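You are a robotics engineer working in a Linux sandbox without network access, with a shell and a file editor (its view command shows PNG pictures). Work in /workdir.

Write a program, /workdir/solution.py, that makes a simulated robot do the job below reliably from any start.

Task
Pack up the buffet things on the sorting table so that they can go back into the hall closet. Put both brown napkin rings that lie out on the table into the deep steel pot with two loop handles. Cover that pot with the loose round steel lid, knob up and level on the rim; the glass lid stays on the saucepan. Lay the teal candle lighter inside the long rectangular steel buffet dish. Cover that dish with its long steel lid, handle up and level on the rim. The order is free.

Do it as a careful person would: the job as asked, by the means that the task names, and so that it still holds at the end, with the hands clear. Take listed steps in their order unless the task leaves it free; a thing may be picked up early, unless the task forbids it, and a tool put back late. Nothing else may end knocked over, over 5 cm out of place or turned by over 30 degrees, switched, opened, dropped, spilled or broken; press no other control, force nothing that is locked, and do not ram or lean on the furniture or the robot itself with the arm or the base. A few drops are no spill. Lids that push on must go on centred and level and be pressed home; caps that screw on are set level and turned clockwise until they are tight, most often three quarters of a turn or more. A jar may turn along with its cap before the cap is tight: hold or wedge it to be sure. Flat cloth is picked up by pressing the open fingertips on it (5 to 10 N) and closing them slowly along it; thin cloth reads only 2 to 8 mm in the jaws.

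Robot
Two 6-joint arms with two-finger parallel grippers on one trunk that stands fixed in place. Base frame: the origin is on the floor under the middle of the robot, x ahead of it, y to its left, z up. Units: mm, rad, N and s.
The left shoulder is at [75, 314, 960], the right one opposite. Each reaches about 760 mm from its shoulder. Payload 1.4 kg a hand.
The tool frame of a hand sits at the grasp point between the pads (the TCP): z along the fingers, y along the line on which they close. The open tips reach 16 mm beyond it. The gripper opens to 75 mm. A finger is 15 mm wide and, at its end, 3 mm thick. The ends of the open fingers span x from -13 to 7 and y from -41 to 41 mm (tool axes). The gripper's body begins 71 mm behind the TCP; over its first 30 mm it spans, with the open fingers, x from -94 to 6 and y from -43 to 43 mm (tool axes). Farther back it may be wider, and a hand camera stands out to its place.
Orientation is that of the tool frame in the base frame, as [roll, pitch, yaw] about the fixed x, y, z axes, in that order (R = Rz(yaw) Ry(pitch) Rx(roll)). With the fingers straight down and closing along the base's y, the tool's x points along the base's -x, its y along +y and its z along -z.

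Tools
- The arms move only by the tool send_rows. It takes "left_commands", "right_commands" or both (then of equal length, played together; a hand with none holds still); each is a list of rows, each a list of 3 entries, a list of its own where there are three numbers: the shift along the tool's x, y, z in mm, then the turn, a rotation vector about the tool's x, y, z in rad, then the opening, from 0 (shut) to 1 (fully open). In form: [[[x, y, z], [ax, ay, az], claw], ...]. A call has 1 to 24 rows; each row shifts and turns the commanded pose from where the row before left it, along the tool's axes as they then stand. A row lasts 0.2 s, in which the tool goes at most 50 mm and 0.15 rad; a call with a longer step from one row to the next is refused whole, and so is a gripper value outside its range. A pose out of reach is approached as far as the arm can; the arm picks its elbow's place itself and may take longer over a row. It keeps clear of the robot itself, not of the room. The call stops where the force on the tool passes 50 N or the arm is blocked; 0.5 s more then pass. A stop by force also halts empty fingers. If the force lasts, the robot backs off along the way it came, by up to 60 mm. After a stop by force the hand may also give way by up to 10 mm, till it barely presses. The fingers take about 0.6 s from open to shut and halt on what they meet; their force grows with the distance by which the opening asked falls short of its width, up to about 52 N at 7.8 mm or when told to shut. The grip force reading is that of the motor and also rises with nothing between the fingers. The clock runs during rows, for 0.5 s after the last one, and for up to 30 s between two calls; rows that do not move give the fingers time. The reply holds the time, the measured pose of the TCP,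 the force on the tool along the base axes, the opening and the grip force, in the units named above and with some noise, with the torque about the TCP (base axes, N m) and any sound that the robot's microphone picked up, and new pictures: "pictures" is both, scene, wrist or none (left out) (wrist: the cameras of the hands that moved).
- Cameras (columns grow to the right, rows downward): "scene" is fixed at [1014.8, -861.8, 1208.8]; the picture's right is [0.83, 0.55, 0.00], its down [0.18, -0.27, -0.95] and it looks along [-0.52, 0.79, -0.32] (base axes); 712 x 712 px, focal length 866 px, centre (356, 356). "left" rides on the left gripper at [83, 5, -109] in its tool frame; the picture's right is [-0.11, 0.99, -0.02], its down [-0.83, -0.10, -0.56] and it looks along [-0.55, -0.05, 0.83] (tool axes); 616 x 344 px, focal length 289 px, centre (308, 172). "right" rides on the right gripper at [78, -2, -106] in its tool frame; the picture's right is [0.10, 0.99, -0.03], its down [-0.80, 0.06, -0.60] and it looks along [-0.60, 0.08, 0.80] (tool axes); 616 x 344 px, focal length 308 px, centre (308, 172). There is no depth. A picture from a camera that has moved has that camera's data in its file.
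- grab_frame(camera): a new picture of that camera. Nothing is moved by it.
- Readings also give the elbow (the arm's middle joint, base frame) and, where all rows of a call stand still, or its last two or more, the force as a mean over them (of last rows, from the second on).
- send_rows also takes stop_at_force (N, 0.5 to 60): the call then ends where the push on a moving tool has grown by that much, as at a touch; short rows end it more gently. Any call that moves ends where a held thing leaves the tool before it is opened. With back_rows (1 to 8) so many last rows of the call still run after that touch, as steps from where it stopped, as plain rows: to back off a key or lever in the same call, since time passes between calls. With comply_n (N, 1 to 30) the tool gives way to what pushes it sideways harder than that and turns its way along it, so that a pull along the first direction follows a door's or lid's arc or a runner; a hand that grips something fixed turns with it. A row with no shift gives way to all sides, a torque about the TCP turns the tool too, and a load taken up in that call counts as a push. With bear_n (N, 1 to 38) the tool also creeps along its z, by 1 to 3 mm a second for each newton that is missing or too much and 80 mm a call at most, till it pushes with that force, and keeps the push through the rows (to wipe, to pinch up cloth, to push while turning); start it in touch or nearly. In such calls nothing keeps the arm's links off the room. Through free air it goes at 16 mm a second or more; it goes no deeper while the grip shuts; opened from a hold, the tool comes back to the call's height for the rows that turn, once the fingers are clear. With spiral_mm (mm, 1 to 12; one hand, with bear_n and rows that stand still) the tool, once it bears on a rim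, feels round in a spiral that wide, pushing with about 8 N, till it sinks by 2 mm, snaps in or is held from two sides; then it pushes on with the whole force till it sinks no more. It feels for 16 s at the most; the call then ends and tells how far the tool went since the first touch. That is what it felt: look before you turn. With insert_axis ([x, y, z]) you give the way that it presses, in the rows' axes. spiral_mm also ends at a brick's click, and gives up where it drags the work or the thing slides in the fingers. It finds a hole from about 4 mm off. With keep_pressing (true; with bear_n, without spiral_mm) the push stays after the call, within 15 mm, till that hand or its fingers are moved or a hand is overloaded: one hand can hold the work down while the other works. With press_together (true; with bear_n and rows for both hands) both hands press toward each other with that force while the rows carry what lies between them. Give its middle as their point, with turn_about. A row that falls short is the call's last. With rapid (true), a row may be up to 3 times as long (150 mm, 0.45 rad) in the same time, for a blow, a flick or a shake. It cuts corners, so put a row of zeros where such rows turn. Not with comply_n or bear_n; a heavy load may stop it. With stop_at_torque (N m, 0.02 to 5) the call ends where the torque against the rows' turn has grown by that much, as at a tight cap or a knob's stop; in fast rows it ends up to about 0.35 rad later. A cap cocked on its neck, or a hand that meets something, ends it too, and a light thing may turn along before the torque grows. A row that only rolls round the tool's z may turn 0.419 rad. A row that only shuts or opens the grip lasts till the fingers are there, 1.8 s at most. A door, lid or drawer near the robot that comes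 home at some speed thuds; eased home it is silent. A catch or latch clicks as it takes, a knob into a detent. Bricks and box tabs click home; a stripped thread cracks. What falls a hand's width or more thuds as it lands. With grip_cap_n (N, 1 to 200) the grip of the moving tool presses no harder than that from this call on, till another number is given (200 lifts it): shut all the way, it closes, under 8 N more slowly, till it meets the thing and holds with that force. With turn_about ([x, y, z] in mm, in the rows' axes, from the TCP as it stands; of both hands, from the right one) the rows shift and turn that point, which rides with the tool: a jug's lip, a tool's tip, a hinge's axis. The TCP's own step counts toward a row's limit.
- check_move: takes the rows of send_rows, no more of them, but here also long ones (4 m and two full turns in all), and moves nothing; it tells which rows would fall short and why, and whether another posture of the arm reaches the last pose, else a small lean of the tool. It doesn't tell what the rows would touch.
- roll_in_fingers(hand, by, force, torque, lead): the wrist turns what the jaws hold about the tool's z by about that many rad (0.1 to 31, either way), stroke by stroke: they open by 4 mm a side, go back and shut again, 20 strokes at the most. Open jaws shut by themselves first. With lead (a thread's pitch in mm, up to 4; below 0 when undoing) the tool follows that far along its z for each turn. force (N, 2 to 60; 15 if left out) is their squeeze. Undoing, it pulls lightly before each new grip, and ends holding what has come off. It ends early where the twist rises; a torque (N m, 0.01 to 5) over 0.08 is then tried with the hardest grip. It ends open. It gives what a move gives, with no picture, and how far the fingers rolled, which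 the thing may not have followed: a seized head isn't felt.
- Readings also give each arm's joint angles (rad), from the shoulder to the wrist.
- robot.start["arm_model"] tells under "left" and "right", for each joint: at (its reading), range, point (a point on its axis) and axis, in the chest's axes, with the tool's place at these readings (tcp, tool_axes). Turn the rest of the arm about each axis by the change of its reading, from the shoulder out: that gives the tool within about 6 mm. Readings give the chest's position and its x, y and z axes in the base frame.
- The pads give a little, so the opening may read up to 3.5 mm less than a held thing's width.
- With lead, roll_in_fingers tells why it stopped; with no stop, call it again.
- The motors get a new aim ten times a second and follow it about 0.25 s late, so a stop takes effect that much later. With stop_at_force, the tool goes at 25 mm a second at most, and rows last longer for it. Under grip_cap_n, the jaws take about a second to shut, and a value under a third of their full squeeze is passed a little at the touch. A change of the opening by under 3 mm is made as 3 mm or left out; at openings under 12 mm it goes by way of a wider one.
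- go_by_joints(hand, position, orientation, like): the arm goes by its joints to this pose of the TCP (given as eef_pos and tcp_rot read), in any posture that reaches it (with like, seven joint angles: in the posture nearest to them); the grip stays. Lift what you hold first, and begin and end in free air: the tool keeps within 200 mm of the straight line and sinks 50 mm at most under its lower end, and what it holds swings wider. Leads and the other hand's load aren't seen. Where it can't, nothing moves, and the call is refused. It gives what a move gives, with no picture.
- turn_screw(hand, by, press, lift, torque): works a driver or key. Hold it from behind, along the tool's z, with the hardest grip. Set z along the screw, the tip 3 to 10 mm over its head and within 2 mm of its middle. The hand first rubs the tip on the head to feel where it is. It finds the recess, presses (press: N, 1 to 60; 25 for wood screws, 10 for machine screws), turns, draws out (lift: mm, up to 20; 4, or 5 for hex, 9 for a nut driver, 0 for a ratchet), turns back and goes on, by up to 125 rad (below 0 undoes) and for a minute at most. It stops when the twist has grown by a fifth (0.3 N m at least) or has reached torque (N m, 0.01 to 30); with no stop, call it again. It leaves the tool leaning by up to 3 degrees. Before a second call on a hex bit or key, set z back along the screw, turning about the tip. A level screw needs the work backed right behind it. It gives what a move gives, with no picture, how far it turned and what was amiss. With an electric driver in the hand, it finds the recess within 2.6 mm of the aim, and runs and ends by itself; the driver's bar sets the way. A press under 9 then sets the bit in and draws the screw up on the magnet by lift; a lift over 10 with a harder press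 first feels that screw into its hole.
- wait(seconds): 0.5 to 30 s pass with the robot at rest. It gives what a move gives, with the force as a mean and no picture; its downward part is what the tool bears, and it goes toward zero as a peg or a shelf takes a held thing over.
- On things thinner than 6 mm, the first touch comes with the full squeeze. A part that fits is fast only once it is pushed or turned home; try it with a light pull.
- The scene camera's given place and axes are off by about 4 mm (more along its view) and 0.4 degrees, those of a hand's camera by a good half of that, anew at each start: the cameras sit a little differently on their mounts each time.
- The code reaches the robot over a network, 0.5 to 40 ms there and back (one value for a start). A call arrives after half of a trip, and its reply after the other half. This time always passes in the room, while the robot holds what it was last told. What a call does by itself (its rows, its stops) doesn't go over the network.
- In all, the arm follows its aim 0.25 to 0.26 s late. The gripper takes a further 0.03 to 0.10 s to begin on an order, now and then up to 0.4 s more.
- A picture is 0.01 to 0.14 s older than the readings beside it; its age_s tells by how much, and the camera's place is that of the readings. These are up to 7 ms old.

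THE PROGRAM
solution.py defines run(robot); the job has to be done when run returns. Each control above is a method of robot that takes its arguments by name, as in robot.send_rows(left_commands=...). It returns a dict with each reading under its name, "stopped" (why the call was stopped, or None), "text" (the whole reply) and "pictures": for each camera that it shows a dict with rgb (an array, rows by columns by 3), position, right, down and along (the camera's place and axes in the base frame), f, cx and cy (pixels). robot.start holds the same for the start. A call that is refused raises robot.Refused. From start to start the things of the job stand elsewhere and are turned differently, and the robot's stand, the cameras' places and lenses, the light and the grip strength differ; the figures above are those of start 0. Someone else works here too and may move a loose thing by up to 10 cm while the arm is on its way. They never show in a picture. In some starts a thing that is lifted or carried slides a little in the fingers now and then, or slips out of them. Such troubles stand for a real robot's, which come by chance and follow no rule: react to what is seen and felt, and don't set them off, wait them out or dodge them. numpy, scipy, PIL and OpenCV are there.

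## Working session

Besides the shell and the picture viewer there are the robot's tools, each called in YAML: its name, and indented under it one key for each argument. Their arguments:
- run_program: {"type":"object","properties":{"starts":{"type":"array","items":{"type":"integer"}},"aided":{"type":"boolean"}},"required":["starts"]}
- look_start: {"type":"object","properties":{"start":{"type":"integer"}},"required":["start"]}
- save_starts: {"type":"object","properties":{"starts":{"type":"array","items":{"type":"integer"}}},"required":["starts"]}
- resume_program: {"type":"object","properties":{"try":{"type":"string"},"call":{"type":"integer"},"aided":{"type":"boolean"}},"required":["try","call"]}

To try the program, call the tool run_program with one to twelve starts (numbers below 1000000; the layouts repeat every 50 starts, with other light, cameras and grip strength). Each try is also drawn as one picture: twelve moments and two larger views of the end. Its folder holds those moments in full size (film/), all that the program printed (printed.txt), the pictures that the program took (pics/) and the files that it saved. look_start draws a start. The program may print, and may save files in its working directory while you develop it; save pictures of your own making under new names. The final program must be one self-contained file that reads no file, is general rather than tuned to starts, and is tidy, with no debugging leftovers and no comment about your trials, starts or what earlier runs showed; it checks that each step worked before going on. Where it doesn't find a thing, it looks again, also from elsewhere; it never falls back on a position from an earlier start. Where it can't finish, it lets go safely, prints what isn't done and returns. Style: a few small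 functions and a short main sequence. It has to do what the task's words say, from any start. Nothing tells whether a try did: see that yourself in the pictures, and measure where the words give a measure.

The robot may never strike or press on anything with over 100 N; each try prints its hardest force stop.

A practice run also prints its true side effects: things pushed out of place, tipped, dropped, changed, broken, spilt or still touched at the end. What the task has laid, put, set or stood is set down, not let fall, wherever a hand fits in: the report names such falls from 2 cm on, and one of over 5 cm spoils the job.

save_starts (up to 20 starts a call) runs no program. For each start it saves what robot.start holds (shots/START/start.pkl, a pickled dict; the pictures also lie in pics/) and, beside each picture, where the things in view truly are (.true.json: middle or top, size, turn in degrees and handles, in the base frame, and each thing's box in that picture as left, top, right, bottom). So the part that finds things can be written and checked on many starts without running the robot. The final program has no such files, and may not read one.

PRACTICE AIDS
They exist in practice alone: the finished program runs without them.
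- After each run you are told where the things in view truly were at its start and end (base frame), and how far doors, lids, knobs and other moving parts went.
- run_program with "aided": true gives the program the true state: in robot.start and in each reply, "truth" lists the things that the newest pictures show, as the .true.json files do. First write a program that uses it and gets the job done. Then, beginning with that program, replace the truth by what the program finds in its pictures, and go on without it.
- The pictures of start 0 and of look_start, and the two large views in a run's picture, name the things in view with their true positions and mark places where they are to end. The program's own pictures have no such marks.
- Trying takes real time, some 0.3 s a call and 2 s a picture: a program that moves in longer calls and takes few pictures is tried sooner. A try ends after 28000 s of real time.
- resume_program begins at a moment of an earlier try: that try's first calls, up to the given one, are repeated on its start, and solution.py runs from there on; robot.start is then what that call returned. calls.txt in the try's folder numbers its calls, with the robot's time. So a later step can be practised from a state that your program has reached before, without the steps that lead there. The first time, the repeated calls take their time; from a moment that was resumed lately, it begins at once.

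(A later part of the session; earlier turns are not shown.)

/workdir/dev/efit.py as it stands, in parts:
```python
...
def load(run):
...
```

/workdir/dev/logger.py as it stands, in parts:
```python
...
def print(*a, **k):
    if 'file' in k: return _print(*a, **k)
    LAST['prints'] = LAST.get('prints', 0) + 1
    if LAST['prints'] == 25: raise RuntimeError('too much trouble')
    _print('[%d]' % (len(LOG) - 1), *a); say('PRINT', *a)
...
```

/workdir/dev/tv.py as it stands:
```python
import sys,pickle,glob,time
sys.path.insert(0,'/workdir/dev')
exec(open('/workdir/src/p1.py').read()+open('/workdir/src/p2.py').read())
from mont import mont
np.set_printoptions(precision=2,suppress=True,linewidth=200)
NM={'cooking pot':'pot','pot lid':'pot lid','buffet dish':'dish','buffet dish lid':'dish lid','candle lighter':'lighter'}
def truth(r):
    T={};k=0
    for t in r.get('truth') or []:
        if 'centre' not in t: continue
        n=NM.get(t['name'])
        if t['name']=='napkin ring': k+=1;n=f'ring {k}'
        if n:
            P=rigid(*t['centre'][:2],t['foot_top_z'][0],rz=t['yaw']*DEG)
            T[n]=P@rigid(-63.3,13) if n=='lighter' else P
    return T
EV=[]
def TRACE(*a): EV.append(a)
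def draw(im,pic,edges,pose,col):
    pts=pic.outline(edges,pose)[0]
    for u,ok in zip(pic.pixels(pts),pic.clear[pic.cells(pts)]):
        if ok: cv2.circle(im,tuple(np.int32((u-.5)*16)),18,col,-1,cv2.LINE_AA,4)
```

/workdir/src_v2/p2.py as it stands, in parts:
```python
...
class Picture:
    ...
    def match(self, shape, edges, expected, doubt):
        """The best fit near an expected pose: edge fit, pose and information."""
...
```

```bash
cd /workdir && for f in ed lib rp v z tr t5 t6 scan; do echo "#### $f"; cat dev/$f.py; done; ls runs; cat runs/009_start55/printed.txt; cat runs/009_start63/printed.txt; ls -la runs/009_start55; free -m; df -h /workdir
```

```text
#### ed
def sub(f,a,b):
    s=open(f).read(); assert s.count(a)==1,(f,s.count(a),a); open(f,'w').write(s.replace(a,b))
def cut(f,a,b,new):
    s=open(f).read(); i=s.index(a); j=s.index(b,i+1) if b else len(s); open(f,'w').write(s[:i]+new+s[j:])
p1,p2,p3,p4=[f'/workdir/src/p{i}.py' for i in (1,2,3,4)];L='/workdir/dev/logger.py'
#### lib
import sys,glob,pickle,time,numpy as np
sys.path.insert(0,'/workdir/dev')
from v import files
from mont import mont
from PIL import Image
TRACE=lambda *a:None
exec(''.join(open(f'/workdir/src/p{i}.py').read() for i in (1,2,3,4)))
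np.set_printoptions(precision=2,suppress=True,linewidth=200)
def runs(pattern):
    for run in sorted(glob.glob('/workdir/runs/'+pattern)):
        try: LOG,_=pickle.load(open(run+'/log.pkl','rb'))
        except FileNotFoundError: continue
        yield run,LOG,files(run,LOG)
def frame(LOG,M,k):
    cam=list(LOG[k][2]['pictures'])[0]
    return cam,dict(LOG[k][2]['pictures'][cam],rgb=np.array(Image.open(M[k][0]).convert('RGB')))
def world_of(snapshot):
    w=World.__new__(World);w.__dict__=copy.deepcopy(snapshot);return w
#### rp
"""offline replay: rp.py 'glob' [-v name]"""
from lib import *
import lib
NM={'cooking pot':'pot','pot lid':'pot lid','buffet dish':'dish','buffet dish lid':'dish lid','candle lighter':'lighter','napkin ring':'ring'}
def truths(LOG,k):
    T={}
    for n,kw,r in LOG[:k+1]:
        N={}
        for t in r.get('truth') or []:
            n=NM.get(t['name'])
            if n and 'centre' in t: N.setdefault(n,[]).append(t)
        T.update(N)
    return T
MID={'pot':[0,0,61],'pot lid':[0,0,26],'dish':[0,0,32.5],'dish lid':[0,0,38.5],'lighter':[63.3,-13,10],'ring':[0,0,14]}
def err(w,T,name):
    n=name.strip(' 12');P=w.pose(name);c=placed(P,np.array([MID[n]]))[0];t=min(T[n],key=lambda t:norm(t['centre']-c))
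    return np.r_[t['centre']-c,(t['yaw']-heading(P)/DEG+90)%180-90,min(t['tilt'],180-t['tilt'])-np.arccos(min(1,P[2,2]))/DEG]
class Fake(Worker):
    def __init__(s,w): s.world=w
    def picture(s,c): return s.world.picture(*s.frames.pop(0))
if __name__=='__main__':
  R={};V=sys.argv[2:]
  if V: lib.TRACE=lambda kind,*a: kind=='measure' and a[0] in V and print('     ',*a[:2])
  for run,LOG,M in runs(sys.argv[1]):
    w=None;notes=[]
    for s in pickle.load(open(run+'/story.pkl','rb')):
        if w is None: w=world_of(s[4]);at=s[1];F=Fake(w)
        for j in range(at,s[1]):
            if LOG[j][0]=='send_rows': w.read(LOG[j][2])
        at=s[1]
        if s[0]=='put':
            _,k,name,carrier,rel,spread,same=s;w.put(name,carrier,w.pose(name) if same else w.pose(carrier)@rel,spread);continue
        _,k,cams,needed,snap=s;w.lost=set(snap['lost']);F.frames=[frame(LOG,M,k+i) for i in range(len(cams))];T=truths(LOG,k+len(cams)-1)
        before={n:norm(err(w,T,n)[:2]) for n in w.known() if n.strip(' 12') in T}
        try: seen=F.look(cams,*needed)
        except Mishap as e:
            n=max((n for n in before if n in str(e)),key=len,default=None);notes.append('%d:%s(%.0f>%.0f)'%(k,e,before[n],norm(err(w,T,n)[:2])) if n else str(e));continue
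        for n in needed:
            if n in CONTAINER and w.things[n][0]!='table' and n in before and CONTAINER[n] in before:
                e=err(w,T,n)-err(w,T,CONTAINER[n]);near=norm((w.pose(n)-w.pose(CONTAINER[n]))[:2,3])<25
                if n in V: print(run[-11:],k,n,w.things[n][0],n in seen,e)
                if near or 'lid' not in n: R.setdefault((n.strip(' 12'),w.things[n][0] in SIDE),[]).append([norm(e[:2]),abs(e[2]),abs(e[4]),abs(e[3])*(n in('dish lid','lighter')),n not in seen])
    print(run[-11:],*notes)
  for k,v in sorted(R.items()): v=np.array(v);print(k,len(v),'xy z tilt yaw unseen: mean',v.mean(0),'max',v.max(0))
#### v
import sys,pickle,glob,cv2,numpy as np
sys.path.insert(0,'/workdir/dev')
from mont import mont
from PIL import Image
def files(run,LOG):
    M={}
    for cam in('left','right','scene'):
        F=sorted(glob.glob(f'{run}/pics/*_{cam}.png'),key=lambda f:int(f.split('/')[-1].split('_')[0]))
        K=[k for k,l in enumerate(LOG) if cam in l[2]['pictures']]
        assert len(F)==len(K),(cam,len(F),len(K))
        for k,f in zip(K,F): M.setdefault(k,[]).append(f)
    return M
def frames(run,calls):
    run=glob.glob(f'/workdir/runs/{run}')[0]
    LOG,EV=pickle.load(open(run+'/log.pkl','rb'));out=[];M=files(run,LOG)
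    for c in calls:
        for f in M.get(c,[]):
            cam=f.split('_')[-1][:-4];im=np.array(Image.open(f).convert('RGB'));lab=f'{run[-3:]} {c} {cam}';P=[]
            for k,ca,n,px,lk,su in EV:
                if k==c and ca==cam:
                    lab+=f' {n} {lk:.2f}';P+=list(px)
                    for u in px: cv2.circle(im,tuple(np.int32((u-.5)*16)),12,(0,255,0) if lk>.42 else (255,0,0),-1,cv2.LINE_AA,4)
            if cam=='scene':
                m=np.mean(P,0) if P else [356,400];x=int(np.clip(m[0]-308,0,96));y=int(np.clip(m[1]-190,0,368));im=im[y:y+344,x:x+616]
            out.append((np.ascontiguousarray(im),lab))
    return out
if __name__=='__main__':
    F=[]
    for a in sys.argv[1:]:
        if 'start' in a: run=a
        else: F+=frames(run,range(int(a.split('-')[0]),int(a.split('-')[-1])+1))
    mont([f[0] for f in F],3,'/workdir/dev/m1.png',.8,[f[1] for f in F])
#### z
import sys; sys.path.insert(0,'/workdir/dev')
from tv import *
from v import files
from PIL import Image
name=sys.argv[1];R=float(sys.argv[2]);ims=[];lab=[]
for a in sys.argv[3:]:
    if 'start' in a: run='/workdir/runs/'+a;LOG,_=pickle.load(open(run+'/log.pkl','rb'));M=files(run,LOG);continue
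    k=int(a);r=LOG[k][2];cam=list(r['pictures'])[0];c=r['pictures'][cam]
    t=[t for j in range(k+1) for t in LOG[j][2].get('truth') or [] if t['name']==name and 'centre' in t][-1]
    p=np.array([c['right'],c['down'],c['along']])@(np.array(t['centre'])-c['position']);u=p[:2]/p[2]*c['f']+[c['cx'],c['cy']];h=R*c['f']/p[2]
    ims.append(np.array(Image.open(M[k][0]).convert('RGB').crop((u[0]-h,u[1]-h*.5,u[0]+h,u[1]+h*.7)).resize((500,300),Image.BICUBIC)));lab.append(f'{run[-2:]} {k} {cam} {t["centre"]} {t["tilt"]}')
mont(ims,3,'/workdir/dev/m1.png',1,lab)
#### tr
import sys,pickle,glob,numpy as np
NM={'cooking pot':'pot','pot lid':'plid','buffet dish':'dish','buffet dish lid':'dlid','candle lighter':'lighter','napkin ring':'ring'}
for run in sorted(glob.glob('/workdir/runs/'+sys.argv[1])):
    LOG,EV=pickle.load(open(run+'/log.pkl','rb'));last={};out={}
    for k,(n,kw,r) in enumerate(LOG):
        for t in r.get('truth') or []:
            m=NM.get(t['name'])
            if m and 'centre' in t and (len(sys.argv)<3 or m in sys.argv[2:]):
                v=np.r_[t['centre'],t['yaw'],t['tilt']];L=last.setdefault(m,[])
                if all(abs(v-w).max()>(1.5 if m=='ring' else .5) for w in (L if m=='ring' else L[-1:])): L.append(v);out.setdefault(m,[]).append('%d:%d,%d,%d/%d/%d'%(k,*v))
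    print(run.split('/')[-1])
    for m in out: print(' ',m,*out[m])
#### t5
from lib import *
def match2(self,shape,edges,expected,doubt,n,k,rounds):
    root=np.linalg.cholesky(doubt)
    slips=RNG.standard_normal((n,6))*RNG.uniform(0,1.6,(n,1))
    poses=expected@rigid(*root@slips.T)
    starts=[expected,*poses[self.candidates(shape,edges,poses,k)]]
    fits=[self.align(edges,expected,doubt,s,(6,4,3,2,2) if rounds<2 else (4,3,2,2)) for s in starts]
    best=max(((self.edge_fit(edges,f[0]),*f) for f in fits),key=lambda f:f[0])
    if rounds%2:
        slips=RNG.standard_normal((n,6))*RNG.uniform(0,.8,(n,1))
        poses=best[1]@rigid(*np.linalg.cholesky(inv(inv(doubt)+best[2]/3000))@slips.T)
        fits=[self.align(edges,expected,doubt,s,(4,3,2,2)) for s in poses[self.candidates(shape,edges,poses,k)]]
        best=max([best]+[(self.edge_fit(edges,f[0]),*f) for f in fits],key=lambda f:f[0])
    return best
V=[(1500,3,0),(1500,3,2),(1500,8,2),(6000,3,2),(1500,3,3),(3000,4,3),(8000,12,3)];R={};T=np.zeros(len(V));cnt=0
for run,LOG,M in runs(sys.argv[1]):
    for s in [s for s in pickle.load(open(run+'/story.pkl','rb')) if s[0]=='look'][::2]:
        _,k,cams,needed,snap=s;w=world_of(snap)
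        for i in range(len(cams)):
            P=w.picture(*frame(LOG,M,k+i))
            for name in needed:
                w.loosen(name,np.array([8,8,1,.01,.01,.05]))
                if w.observe(P,name,learn=False)[0] is None: continue
                e=w.unhidden(P,name);ex,_,d=w.predict(P,name);Q=P.half if ex[2,3]<200 else P;f=[]
                for j,v in enumerate(V):
                    t=time.process_time();f.append(match2(Q,SHAPES[name],e,ex,d,*v)[0]);T[j]+=time.process_time()-t
                cnt+=1
                if max(f)>.55: R.setdefault(name.strip('12'),[]).append(max(f)-np.array(f))
for n,v in R.items(): v=np.array(v);print(n,len(v),'loss',v.mean(0)*100,'misses',(v>.1).sum(0))
print(T/cnt*1000)
#### t6
from lib import *
ims=[];lab=[]
for run,LOG,M in runs(sys.argv[1]):
    for d in pickle.load(open(run+'/data.pkl','rb')):
        if 'ring' in d['name'] and d['carrier']=='pot':
            P=Picture(*frame(LOG,M,d['call']));P.clear=cv2.imdecode(d['clear'],0)
            if P.camera=='scene': continue
            f0=P.edge_fit(d['edges'],d['pose']);c0=P.colour_fit(RING,d['pose'])
            e=d['edges'] if len(sys.argv)<3 else RING.edges
            f1=max(P.match(RING,e,d['expected'],d['doubt']*4)[0] for _ in range(5))
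            P.colours['brown'][:]=1;f2,pose,_=P.match(RING,e,d['expected'],d['doubt']*2)
            print(run[-11:],d['call'],len(d['edges']),np.array([f0,c0,f1,f2]))
            u=P.pixels(pose[:3,3]);im=np.array(Image.open(M[d['call']][0]).convert('RGB').crop((int(u[0])-50,int(u[1])-50,int(u[0])+50,int(u[1])+50)).resize((300,300),Image.BICUBIC))
            im=(255*(im/255)**.6).astype(np.uint8)
            for q in P.pixels(P.outline(e,pose)[0]): cv2.circle(im,tuple(np.int32((q-u.astype(int)+50)*3)),1,(0,255,0),-1)
            ims.append(im);lab.append('%s %d %.2f'%(run[-2:],d['call'],f2))
mont(ims[:15],5,'/workdir/dev/m1.png',1,lab[:15])
#### scan
import sys,glob,pickle,numpy as np
sys.path.insert(0,'/workdir/dev')
from v import files
from PIL import Image
TRACE=lambda *a:None
exec(open('/workdir/src/p1.py').read()+open('/workdir/src/p2.py').read())
name=sys.argv[1];a,b=float(sys.argv[2]),float(sys.argv[3]);bulge=float(sys.argv[4])
R=np.arange(*map(float,sys.argv[5].split(':')));Z=np.arange(*map(float,sys.argv[6].split(':')))
tot={};n={}
for run in sorted(glob.glob('runs/'+sys.argv[7])):
    LOG,_=pickle.load(open(run+'/log.pkl','rb'));D=pickle.load(open(run+'/data.pkl','rb'));M=files(run,LOG);cnt=0
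    for d in D:
        if d['name']!=name or d['carrier']!='table' or not 0<=d['off']<12: continue
        cam=list(LOG[d['call']][2]['pictures'])[0]
        if cam=='scene':
            cnt+=1
            if cnt>2: continue
        P=Picture(cam,dict(LOG[d['call']][2]['pictures'][cam],rgb=np.array(Image.open(M[d['call']][0]).convert('RGB'))));P.clear=cv2.imdecode(d['clear'],0)
        if P.edge_fit(d['edges'],d['pose'])<.65: continue
        S=np.array([[P.edge_fit(loop(a,b,r,z,80,bulge),d['pose']) for r in R] for z in Z])
        k=cam=='scene';tot[k]=tot.get(k,0)+S;n[k]=n.get(k,0)+1
for k in tot:
    print('scene' if k else 'wrist',n[k]);print('    ',*['%3d'%r for r in R])
    for z,row in zip(Z,tot[k]/n[k]): print('%4.1f'%z,*['%3d'%(100*v) for v in row])
002_start0
002_start1
003_start12
004_start52
004_start53
004_start54
004_start55
004_start57
004_start59
004_start61
004_start63
004_start64
004_start66
004_start67
004_start68
005_start66
006_start52
006_start53
006_start54
006_start57
007_start52
007_start54
008_start52
008_start53
008_start54
009_start54
009_start55
009_start57
009_start59
009_start61
009_start63
total 1020
drwxr-xr-x  4 agent agent   4096 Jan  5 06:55 .
drwxr-xr-x 33 agent agent   4096 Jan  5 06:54 ..
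-rw-r--r--  1 agent agent    435 Jan  1  1970 calls.txt
drwxr-xr-x  2 agent agent   4096 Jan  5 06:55 film
-rw-r--r--  1 agent agent 960232 Jan  1  1970 film.png
drwxr-xr-x  2 agent agent   4096 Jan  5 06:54 pics
-rw-r--r--  1 agent agent      0 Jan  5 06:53 printed.txt
-rw-r--r--  1 agent agent  56810 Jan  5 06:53 solution.py
-rw-r--r--  1 agent agent   2598 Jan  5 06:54 trace.txt
               total        used        free      shared  buff/cache   available
Mem:            3983         325        3682          13         197        3657
Swap:              0           0           0
Filesystem      Size  Used Avail Use% Mounted on
/dev/vda        252G  2.9G   79G   4% /
```

View /workdir/start0/pics/000_scene.png

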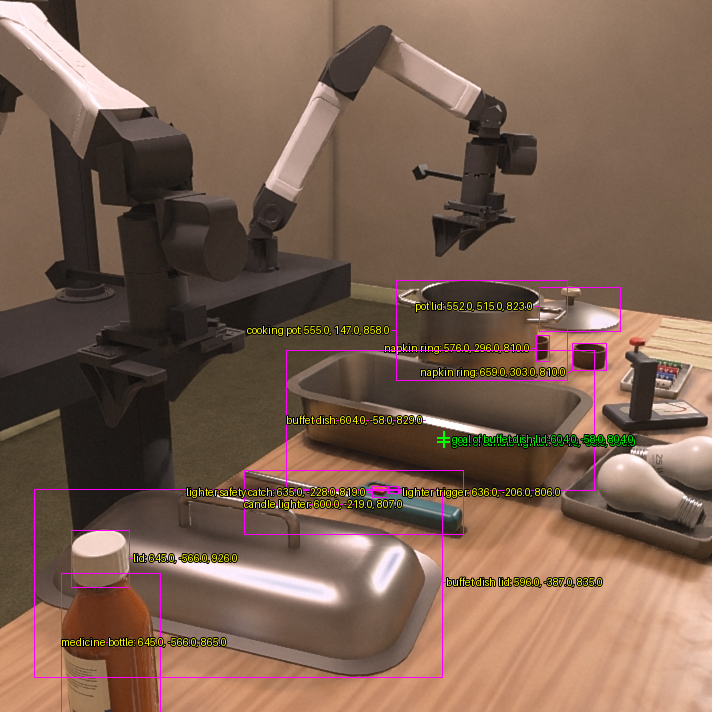

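```bash
cd /workdir && cat runs/009_start55/calls.txt | tail -5; tail -5 runs/009_start55/trace.txt; tail -3 runs/009_start63/trace.txt; grep -h "find\|PRINT\|placed" runs/009_start5[49]/trace.txt | head -50; cat dev/t4.py; ls shots; ls shots/0 shots/0/*
```

```text
18 24.1 s send_rows
19 24.1 s grab_frame
20 26.1 s send_rows
21 26.1 s grab_frame
22 28.6 s send_rows
[20 26s] sent right [260.9, -426.4, 1076.5] lag [-2.8  0.1 -3. ] [-0.4  0.3  0.4  0.5  0.1  0. ] F [0.1, 0.6, 1.6] open 75.0 
[20 26s]   miss [ 1.3 -0.4 -1.6] [ 0.   0.5 -0.  -0.1  0.1  0.1] of 103
[21 26s] route right 0.3
[22 29s] sent right [296.6, -300.5, 1077.1] lag [ 2.5 -0.5  1.8] [-0.1  0.4 -0.7 -0.  -0.1 -0.2] F [-2.4, -1.4, -3.2] open 75.0 
[22 29s]   miss [-1.2 -0.5 -1.3] [ 0.1 -0.1  0.4  0.  -0.3 -0.1] of 198
[21 25s] route right 0.3
[22 28s] sent right [298.0, -299.1, 1076.9] lag [ 2.6 -0.2  1.6] [ 0.1  0.4 -0.7 -0.  -0.2 -0. ] F [-0.8, -1.8, -1.0] open 74.9 
[22 28s]   miss [ 0.2  0.9 -1.5] [ 0.3  0.   0.3 -0.2 -0.3 -0.5] of 198
[22 28s] find pot lid left 0.86 [516.4  437.43 800.  ]
[25 56s] find lighter right 0.8 [ 560.8  -185.62  807.13]
[29 64s] find ring 1 scene 0.79 [637.07 303.41 807.15]
[33 71s] find dish right 0.75 [631.9  -40.75 807.18]
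[37 78s] find ring 2 left 0.73 [476.2  263.63 806.37]
[41 84s] find dish lid right 0.73 [ 661.84 -372.87  806.15]
[45 92s] find pot scene 0.7 [550.73 131.89 807.41]
[55 109s] placed ring 1 [135.1 136.    0. ] tilt 0.0 yaw -137.5
[88 160s] placed ring 1 [-33.2 -17.2   2.6] tilt 1.1 yaw -131.1
[95 174s] placed ring 2 [-28.8 152.3   0.1] tilt 0.0 yaw 124.1
[130 233s] placed ring 2 [27.9  4.3  3.1] tilt 0.4 yaw -43.2
[138 250s] placed lighter [ 70.5 138.1  -0.3] tilt 0.1 yaw 160.8
[171 301s] placed lighter [55.3 -2.4  3.1] tilt 0.1 yaw -179.4
[178 313s] placed dish lid [-19.1 318.4  -1. ] tilt 0.1 yaw 178.5
[215 362s] placed dish lid [ 0.3 -0.2 64.5] tilt 0.9 yaw 179.7
[222 374s] placed pot lid [ 40.2 294.7   0.2] tilt 0.1 yaw -29.9
[264 434s] placed pot lid [  0.3  -0.9 121.3] tilt 2.1 yaw -116.5
[301 482s] placed pot lid [ -0.4  -0.4 122.3] tilt 0.4 yaw -105.2
[302 487s] PRINT All packed.
[302 487s] PRINT cpu 97
[22 28s] find lighter right 0.87 [ 486.93 -338.07  800.  ]
[25 58s] find pot lid scene 0.87 [554.73 322.28 796.91]
[29 65s] find dish lid right 0.84 [ 509.32 -561.24  795.09]
[33 70s] find dish right 0.75 [ 573.78 -170.22  794.24]
[36 76s] find pot scene 0.73 [560.82  32.98 795.31]
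[40 85s] find ring 2 left 0.72 [550.64 161.44 796.8 ]
[44 92s] find ring 1 left 0.7 [654.45 177.32 796.48]
[54 108s] placed ring 1 [ -64.4 -162.9    0. ] tilt 0.0 yaw -49.5
[87 159s] placed ring 1 [-3.5 36.9  2.5] tilt 0.4 yaw -10.1
[95 176s] placed ring 2 [  31.6 -125.8   -0.1] tilt 0.0 yaw 28.5
[129 230s] placed ring 2 [  5.2 -20.9   3.7] tilt 0.3 yaw -53.1
[137 247s] placed lighter [ 66.2 155.8  -0.1] tilt 0.0 yaw -173.2
[170 295s] placed lighter [ 64.5 -14.    3. ] tilt 0.1 yaw 177.7
[176 306s] placed dish lid [ 39.8 369.2  -1. ] tilt 0.1 yaw -91.1
[212 359s] placed dish lid [ 0.1  0.3 64.1] tilt 0.5 yaw 0.3
[219 374s] placed pot lid [  69.7 -277.2   -0.2] tilt 0.0 yaw -114.6
[257 426s] placed pot lid [  0.3  -3.4 120. ] tilt 1.8 yaw -115.3
[297 482s] placed pot lid [ -2.8  -1.3 120.6] tilt 1.8 yaw -126.4
[335 536s] placed pot lid [ -0.2   0.1 121.5] tilt 2.0 yaw -137.0
[336 542s] PRINT All packed.
[336 542s] PRINT cpu 109
from tv import *
from v import files
from PIL import Image
import collections
ST=collections.defaultdict(list)
def halve(d): 
    d=dict(d);d['rgb']=cv2.resize(d['rgb'],None,fx=.5,fy=.5,interpolation=cv2.INTER_AREA)
    for k in('f','cx','cy'): d[k]=d[k]/2
    return d
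def feats(pic,shape,edges,pose):
    points,normals=pic.outline(edges,pose);c=pic.cells(points);seen=pic.clear[c]>0
    if seen.sum()<5: return [0,0,0,0,0]
    bins=np.rint(np.arctan2(normals[...,1],normals[...,0])/np.pi*12).astype(int)%12
    e=pic.edges[0][(bins,*c)][seen].mean()
    px=pic.pixels(points)[seen];n=unit(normals[seen,:2]);t=n[:,::-1]*[1,-1]
    steps=np.arange(-4,4.01,.5)
    prof=0
    for s in(-2,-1,0,1,2):
        at=(px[:,None]+s*t[:,None]+n[:,None]*steps[:,None]-.5).astype(np.float32)
        prof=prof+cv2.remap(pic.tones,at,None,cv2.INTER_LINEAR,borderMode=cv2.BORDER_REPLICATE)/5
    sl=norm(prof[:,3:]-prof[:,:-3],axis=2)/pic.light[c][seen][:,None]
    mid=sl[:,5:9].max(1);side=np.maximum(sl[:,4],sl[:,9])
    g=(mid>=side)*np.interp(mid,[.025,.07],[0,1])
    f=pic.cells(placed(pose,shape.face));fs=pic.clear[f]>0
    return [e,g.mean(),pic.colours[shape.colour][f][fs].mean() if fs.any() else np.nan,np.median(pic.tint[f][fs][:,1]) if fs.any() else np.nan,seen.sum()/len(shape.edges)]
for run in sorted(glob.glob('runs/006_*')):
    LOG,_=pickle.load(open(run+'/log.pkl','rb'));M=files(run,LOG);D=pickle.load(open(run+'/data.pkl','rb'));last=None
    for d in D:
        if d['off']>9: continue
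        k=d['call'];cam=list(LOG[k][2]['pictures'])[0]
        if cam=='scene' and d['carrier']=='table' and RNG.random()<.7: continue
        data=dict(LOG[k][2]['pictures'][cam],rgb=np.array(Image.open(M[k][0]).convert('RGB')))
        sh=SHAPES[d['name']];near=np.median(placed(d['expected'],d['edges'][:,:3])[:,2])<190
        pic=Picture(cam,halve(data) if near else data);cl=cv2.imdecode(d['clear'],0);pic.clear=cl[::2,::2]*pic.clear if near else cl
        row=[]
        for sign in(0,1):
            a=RNG.uniform(0,7);r=sign*RNG.uniform(20,70)
            exp=d['expected']@rigid(r*np.cos(a),r*np.sin(a))
            row+=feats(pic,sh,d['edges'],pic.match(sh,d['edges'],exp,d['doubt'])[1])
        ST[d['name'][:4] if 'ring' in d['name'] else d['name'],'scene' if cam=='scene' else 'near' if near else 'far'].append(row)
for k,v in sorted(ST.items()):
    v=np.array(v);q=lambda j,p:np.nanquantile(v[:,j],p)
    print(*k,len(v),'E',q(0,[.03,.15,.5]),q(5,[.5,.9,1]),'G',q(1,[.03,.15,.5]),q(6,[.5,.9,1]),'col',q(2,[.03,.15,.5]),q(7,[.5]),'yel',q(3,[.5,.97]))
0
1
10
11
12
13
14
15
16
17
18
19
2
3
4
5
6
7
8
9
shots/0/start.pkl

shots/0:
pics
start.pkl

shots/0/pics:
000_left.json
000_left.png
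000_left.true.json
000_right.json
000_right.png
000_right.true.json
000_scene.json
000_scene.png
000_scene.true.json
```

```bash
cd /workdir && python - <<'E'
import json,glob,collections,numpy as np
C=collections.defaultdict(list)
for s in range(20):
    seen={}
    for f in glob.glob(f'shots/{s}/pics/*.true.json'):
        d=json.load(open(f))
        d=d if isinstance(d,list) else d.get('things',[])
        for t in d:
            if 'centre' in t: seen[(t['name'],tuple(t['centre']))]=t
    for (n,c),t in seen.items(): C[n].append(list(c)+t.get('size',[0,0,0]))
    cam=json.load(open(f'shots/{s}/pics/000_scene.json'))
    print(s,np.round(cam['position']),end='; ')
print()
for n,v in C.items():
    v=np.array(v);print(n,len(v),'x',v[:,0].min(),v[:,0].max(),'y',v[:,1].min(),v[:,1].max(),'size',v[:,3:].mean(0).round())
E
```

```text
0 [1015. -862. 1209.]; 1 [1110. -870. 1234.]; 2 [ 719. 1258. 1493.]; 3 [ 756.  947. 1403.]; 4 [1200. 1659. 1265.]; 5 [ 885. -873. 1402.]; 6 [ 537.  965. 1369.]; 7 [ 859.  933. 1402.]; 8 [ 819.  893. 1313.]; 9 [1194.  522. 1408.]; 10 [ 816.  928. 1359.]; 11 [1036.  847. 1230.]; 12 [ 577.  928. 1352.]; 13 [ 996.  893. 1345.]; 14 [1169.  604. 1405.]; 15 [1242. 1443. 1697.]; 16 [1318.  960. 1434.]; 17 [ 676. 1051. 1354.]; 18 [ 517.  941. 1424.]; 19 [1021. 1323. 1209.]; 
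napkin ring 30 x 428.0 699.0 y 160.0 336.0 size [46. 46. 28.]
pot lid 15 x 486.0 592.0 y 316.0 515.0 size [166. 166.  52.]
cooking pot 15 x 484.0 599.0 y 30.0 176.0 size [229. 152. 122.]
candle lighter 15 x 464.0 619.0 y -338.0 -200.0 size [230.  52.  20.]
buffet dish lid 15 x 460.0 668.0 y -542.0 -347.0 size [321. 172.  77.]
buffet dish 15 x 508.0 614.0 y -177.0 -47.0 size [325. 176.  65.]
lighter safety catch 10 x 499.0 635.0 y -325.0 -200.0 size [0. 0. 0.]
lighter trigger 14 x 446.0 636.0 y -346.0 -206.0 size [0. 0. 0.]
medicine bottle 8 x 514.0 754.0 y -601.0 590.0 size [ 54.  54. 136.]
lid 8 x 514.0 754.0 y -601.0 590.0 size [33. 33. 20.]
box of gauze pads 4 x 467.0 764.0 y -631.0 -343.0 size [ 72.  26. 105.]
forty-five watt bulb 3 x 808.0 838.0 y -276.0 -128.0 size [ 54.  54. 103.]
battery 39 x 637.0 800.0 y 128.0 346.0 size [14. 14. 50.]
small tray 10 x 670.0 797.0 y 140.0 304.0 size [126.  69.  12.]
sticky label 1 x 551.0 551.0 y -670.0 -670.0 size [70. 35.  0.]
kitchen scale tare button 1 x 738.0 738.0 y -571.0 -571.0 size [0. 0. 0.]
battery tester 2 x 702.0 757.0 y 90.0 158.0 size [110.  60.  88.]
battery tester button 3 x 699.0 779.0 y 56.0 87.0 size [0. 0. 0.]
body lotion pump bottle 3 x 448.0 776.0 y -601.0 -351.0 size [ 72.  72. 177.]
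tube bulb 2 x 484.0 737.0 y -581.0 -322.0 size [ 37.  37. 138.]
```

View /workdir/runs/009_start61/film.png

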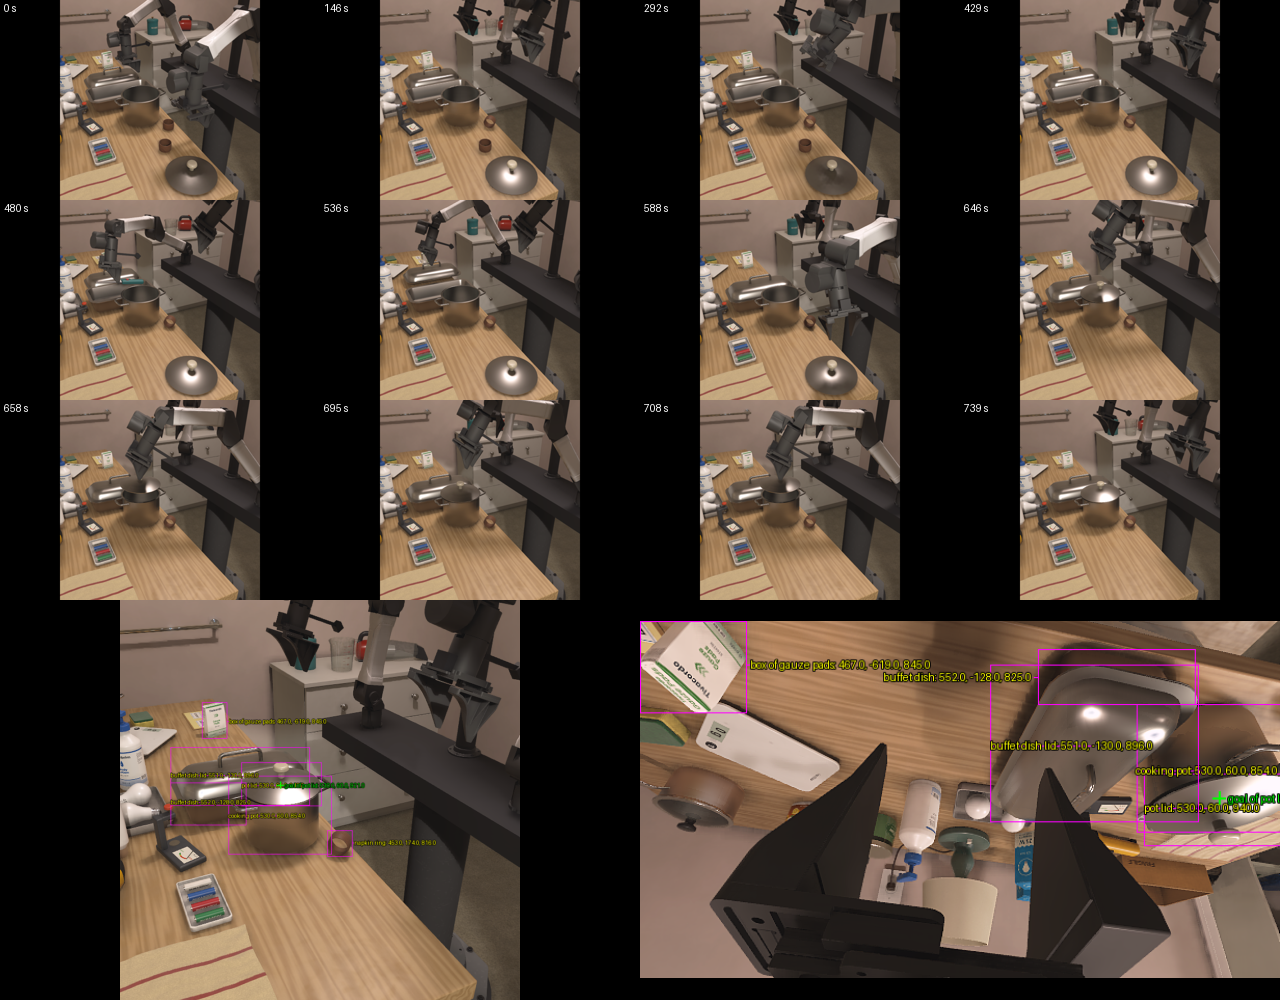

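```bash
cd /workdir && python - <<'E'
import pickle,glob,re,collections
C=collections.Counter();ex={}
for f in sorted(glob.glob('runs/00[6-9]*/log.pkl')):
    LOG,_=pickle.load(open(f,'rb'))
    for k,(n,kw,r) in enumerate(LOG):
        if n=='send_rows':
            for line in r['text'].split('\n'):
                if re.match(r'(left_|right_|time|chest)',line): continue
                key=re.sub(r'[-\d.]+','#',line)[:150];C[key]+=1;ex.setdefault(key,(f[5:16],k,r['stopped'],line[:400]))
for k,v in C.most_common(15): print(v,ex[k])
E
```

```text
1302 ('006_start52', 1, None, "left joints allow a turn about the tool's z of: [2.269, -2.094]")
824 ('006_start52', 2, None, "right joints allow a turn about the tool's z of: [2.094, -2.269]")
18 ('008_start54', 279, None, "right hand out of reach, approached as far as the arm can: row 6 (row 6: the arm would meet the robot's body; short by 36.0 mm and 0.052 rad)")
3 ('008_start54', 266, None, "right hand out of reach, approached as far as the arm can: row 7 (row 7: the arm can't take that pose from this posture; short by 12.0 mm and 0.0 rad)")
2 ('007_start54', 81, 'stopped in row 4 (left hand): the held thing left the tool; the commanded pose is now the measured one', 'stopped in row 4 (left hand): the held thing left the tool; the commanded pose is now the measured one')
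2 ('008_start54', 234, None, 'right hand out of reach, approached as far as the arm can: row 16 (row 16: joint 4 at its end (1 is at the shoulder); short by 8.0 mm and 0.017 rad)')
1 ('008_start54', 278, None, 'heard: thud, thud, thud')
1 ('009_start61', 71, 'stopped in row 7 (left hand): the held thing left the tool; the commanded pose is now the measured one', 'heard: thud')
```

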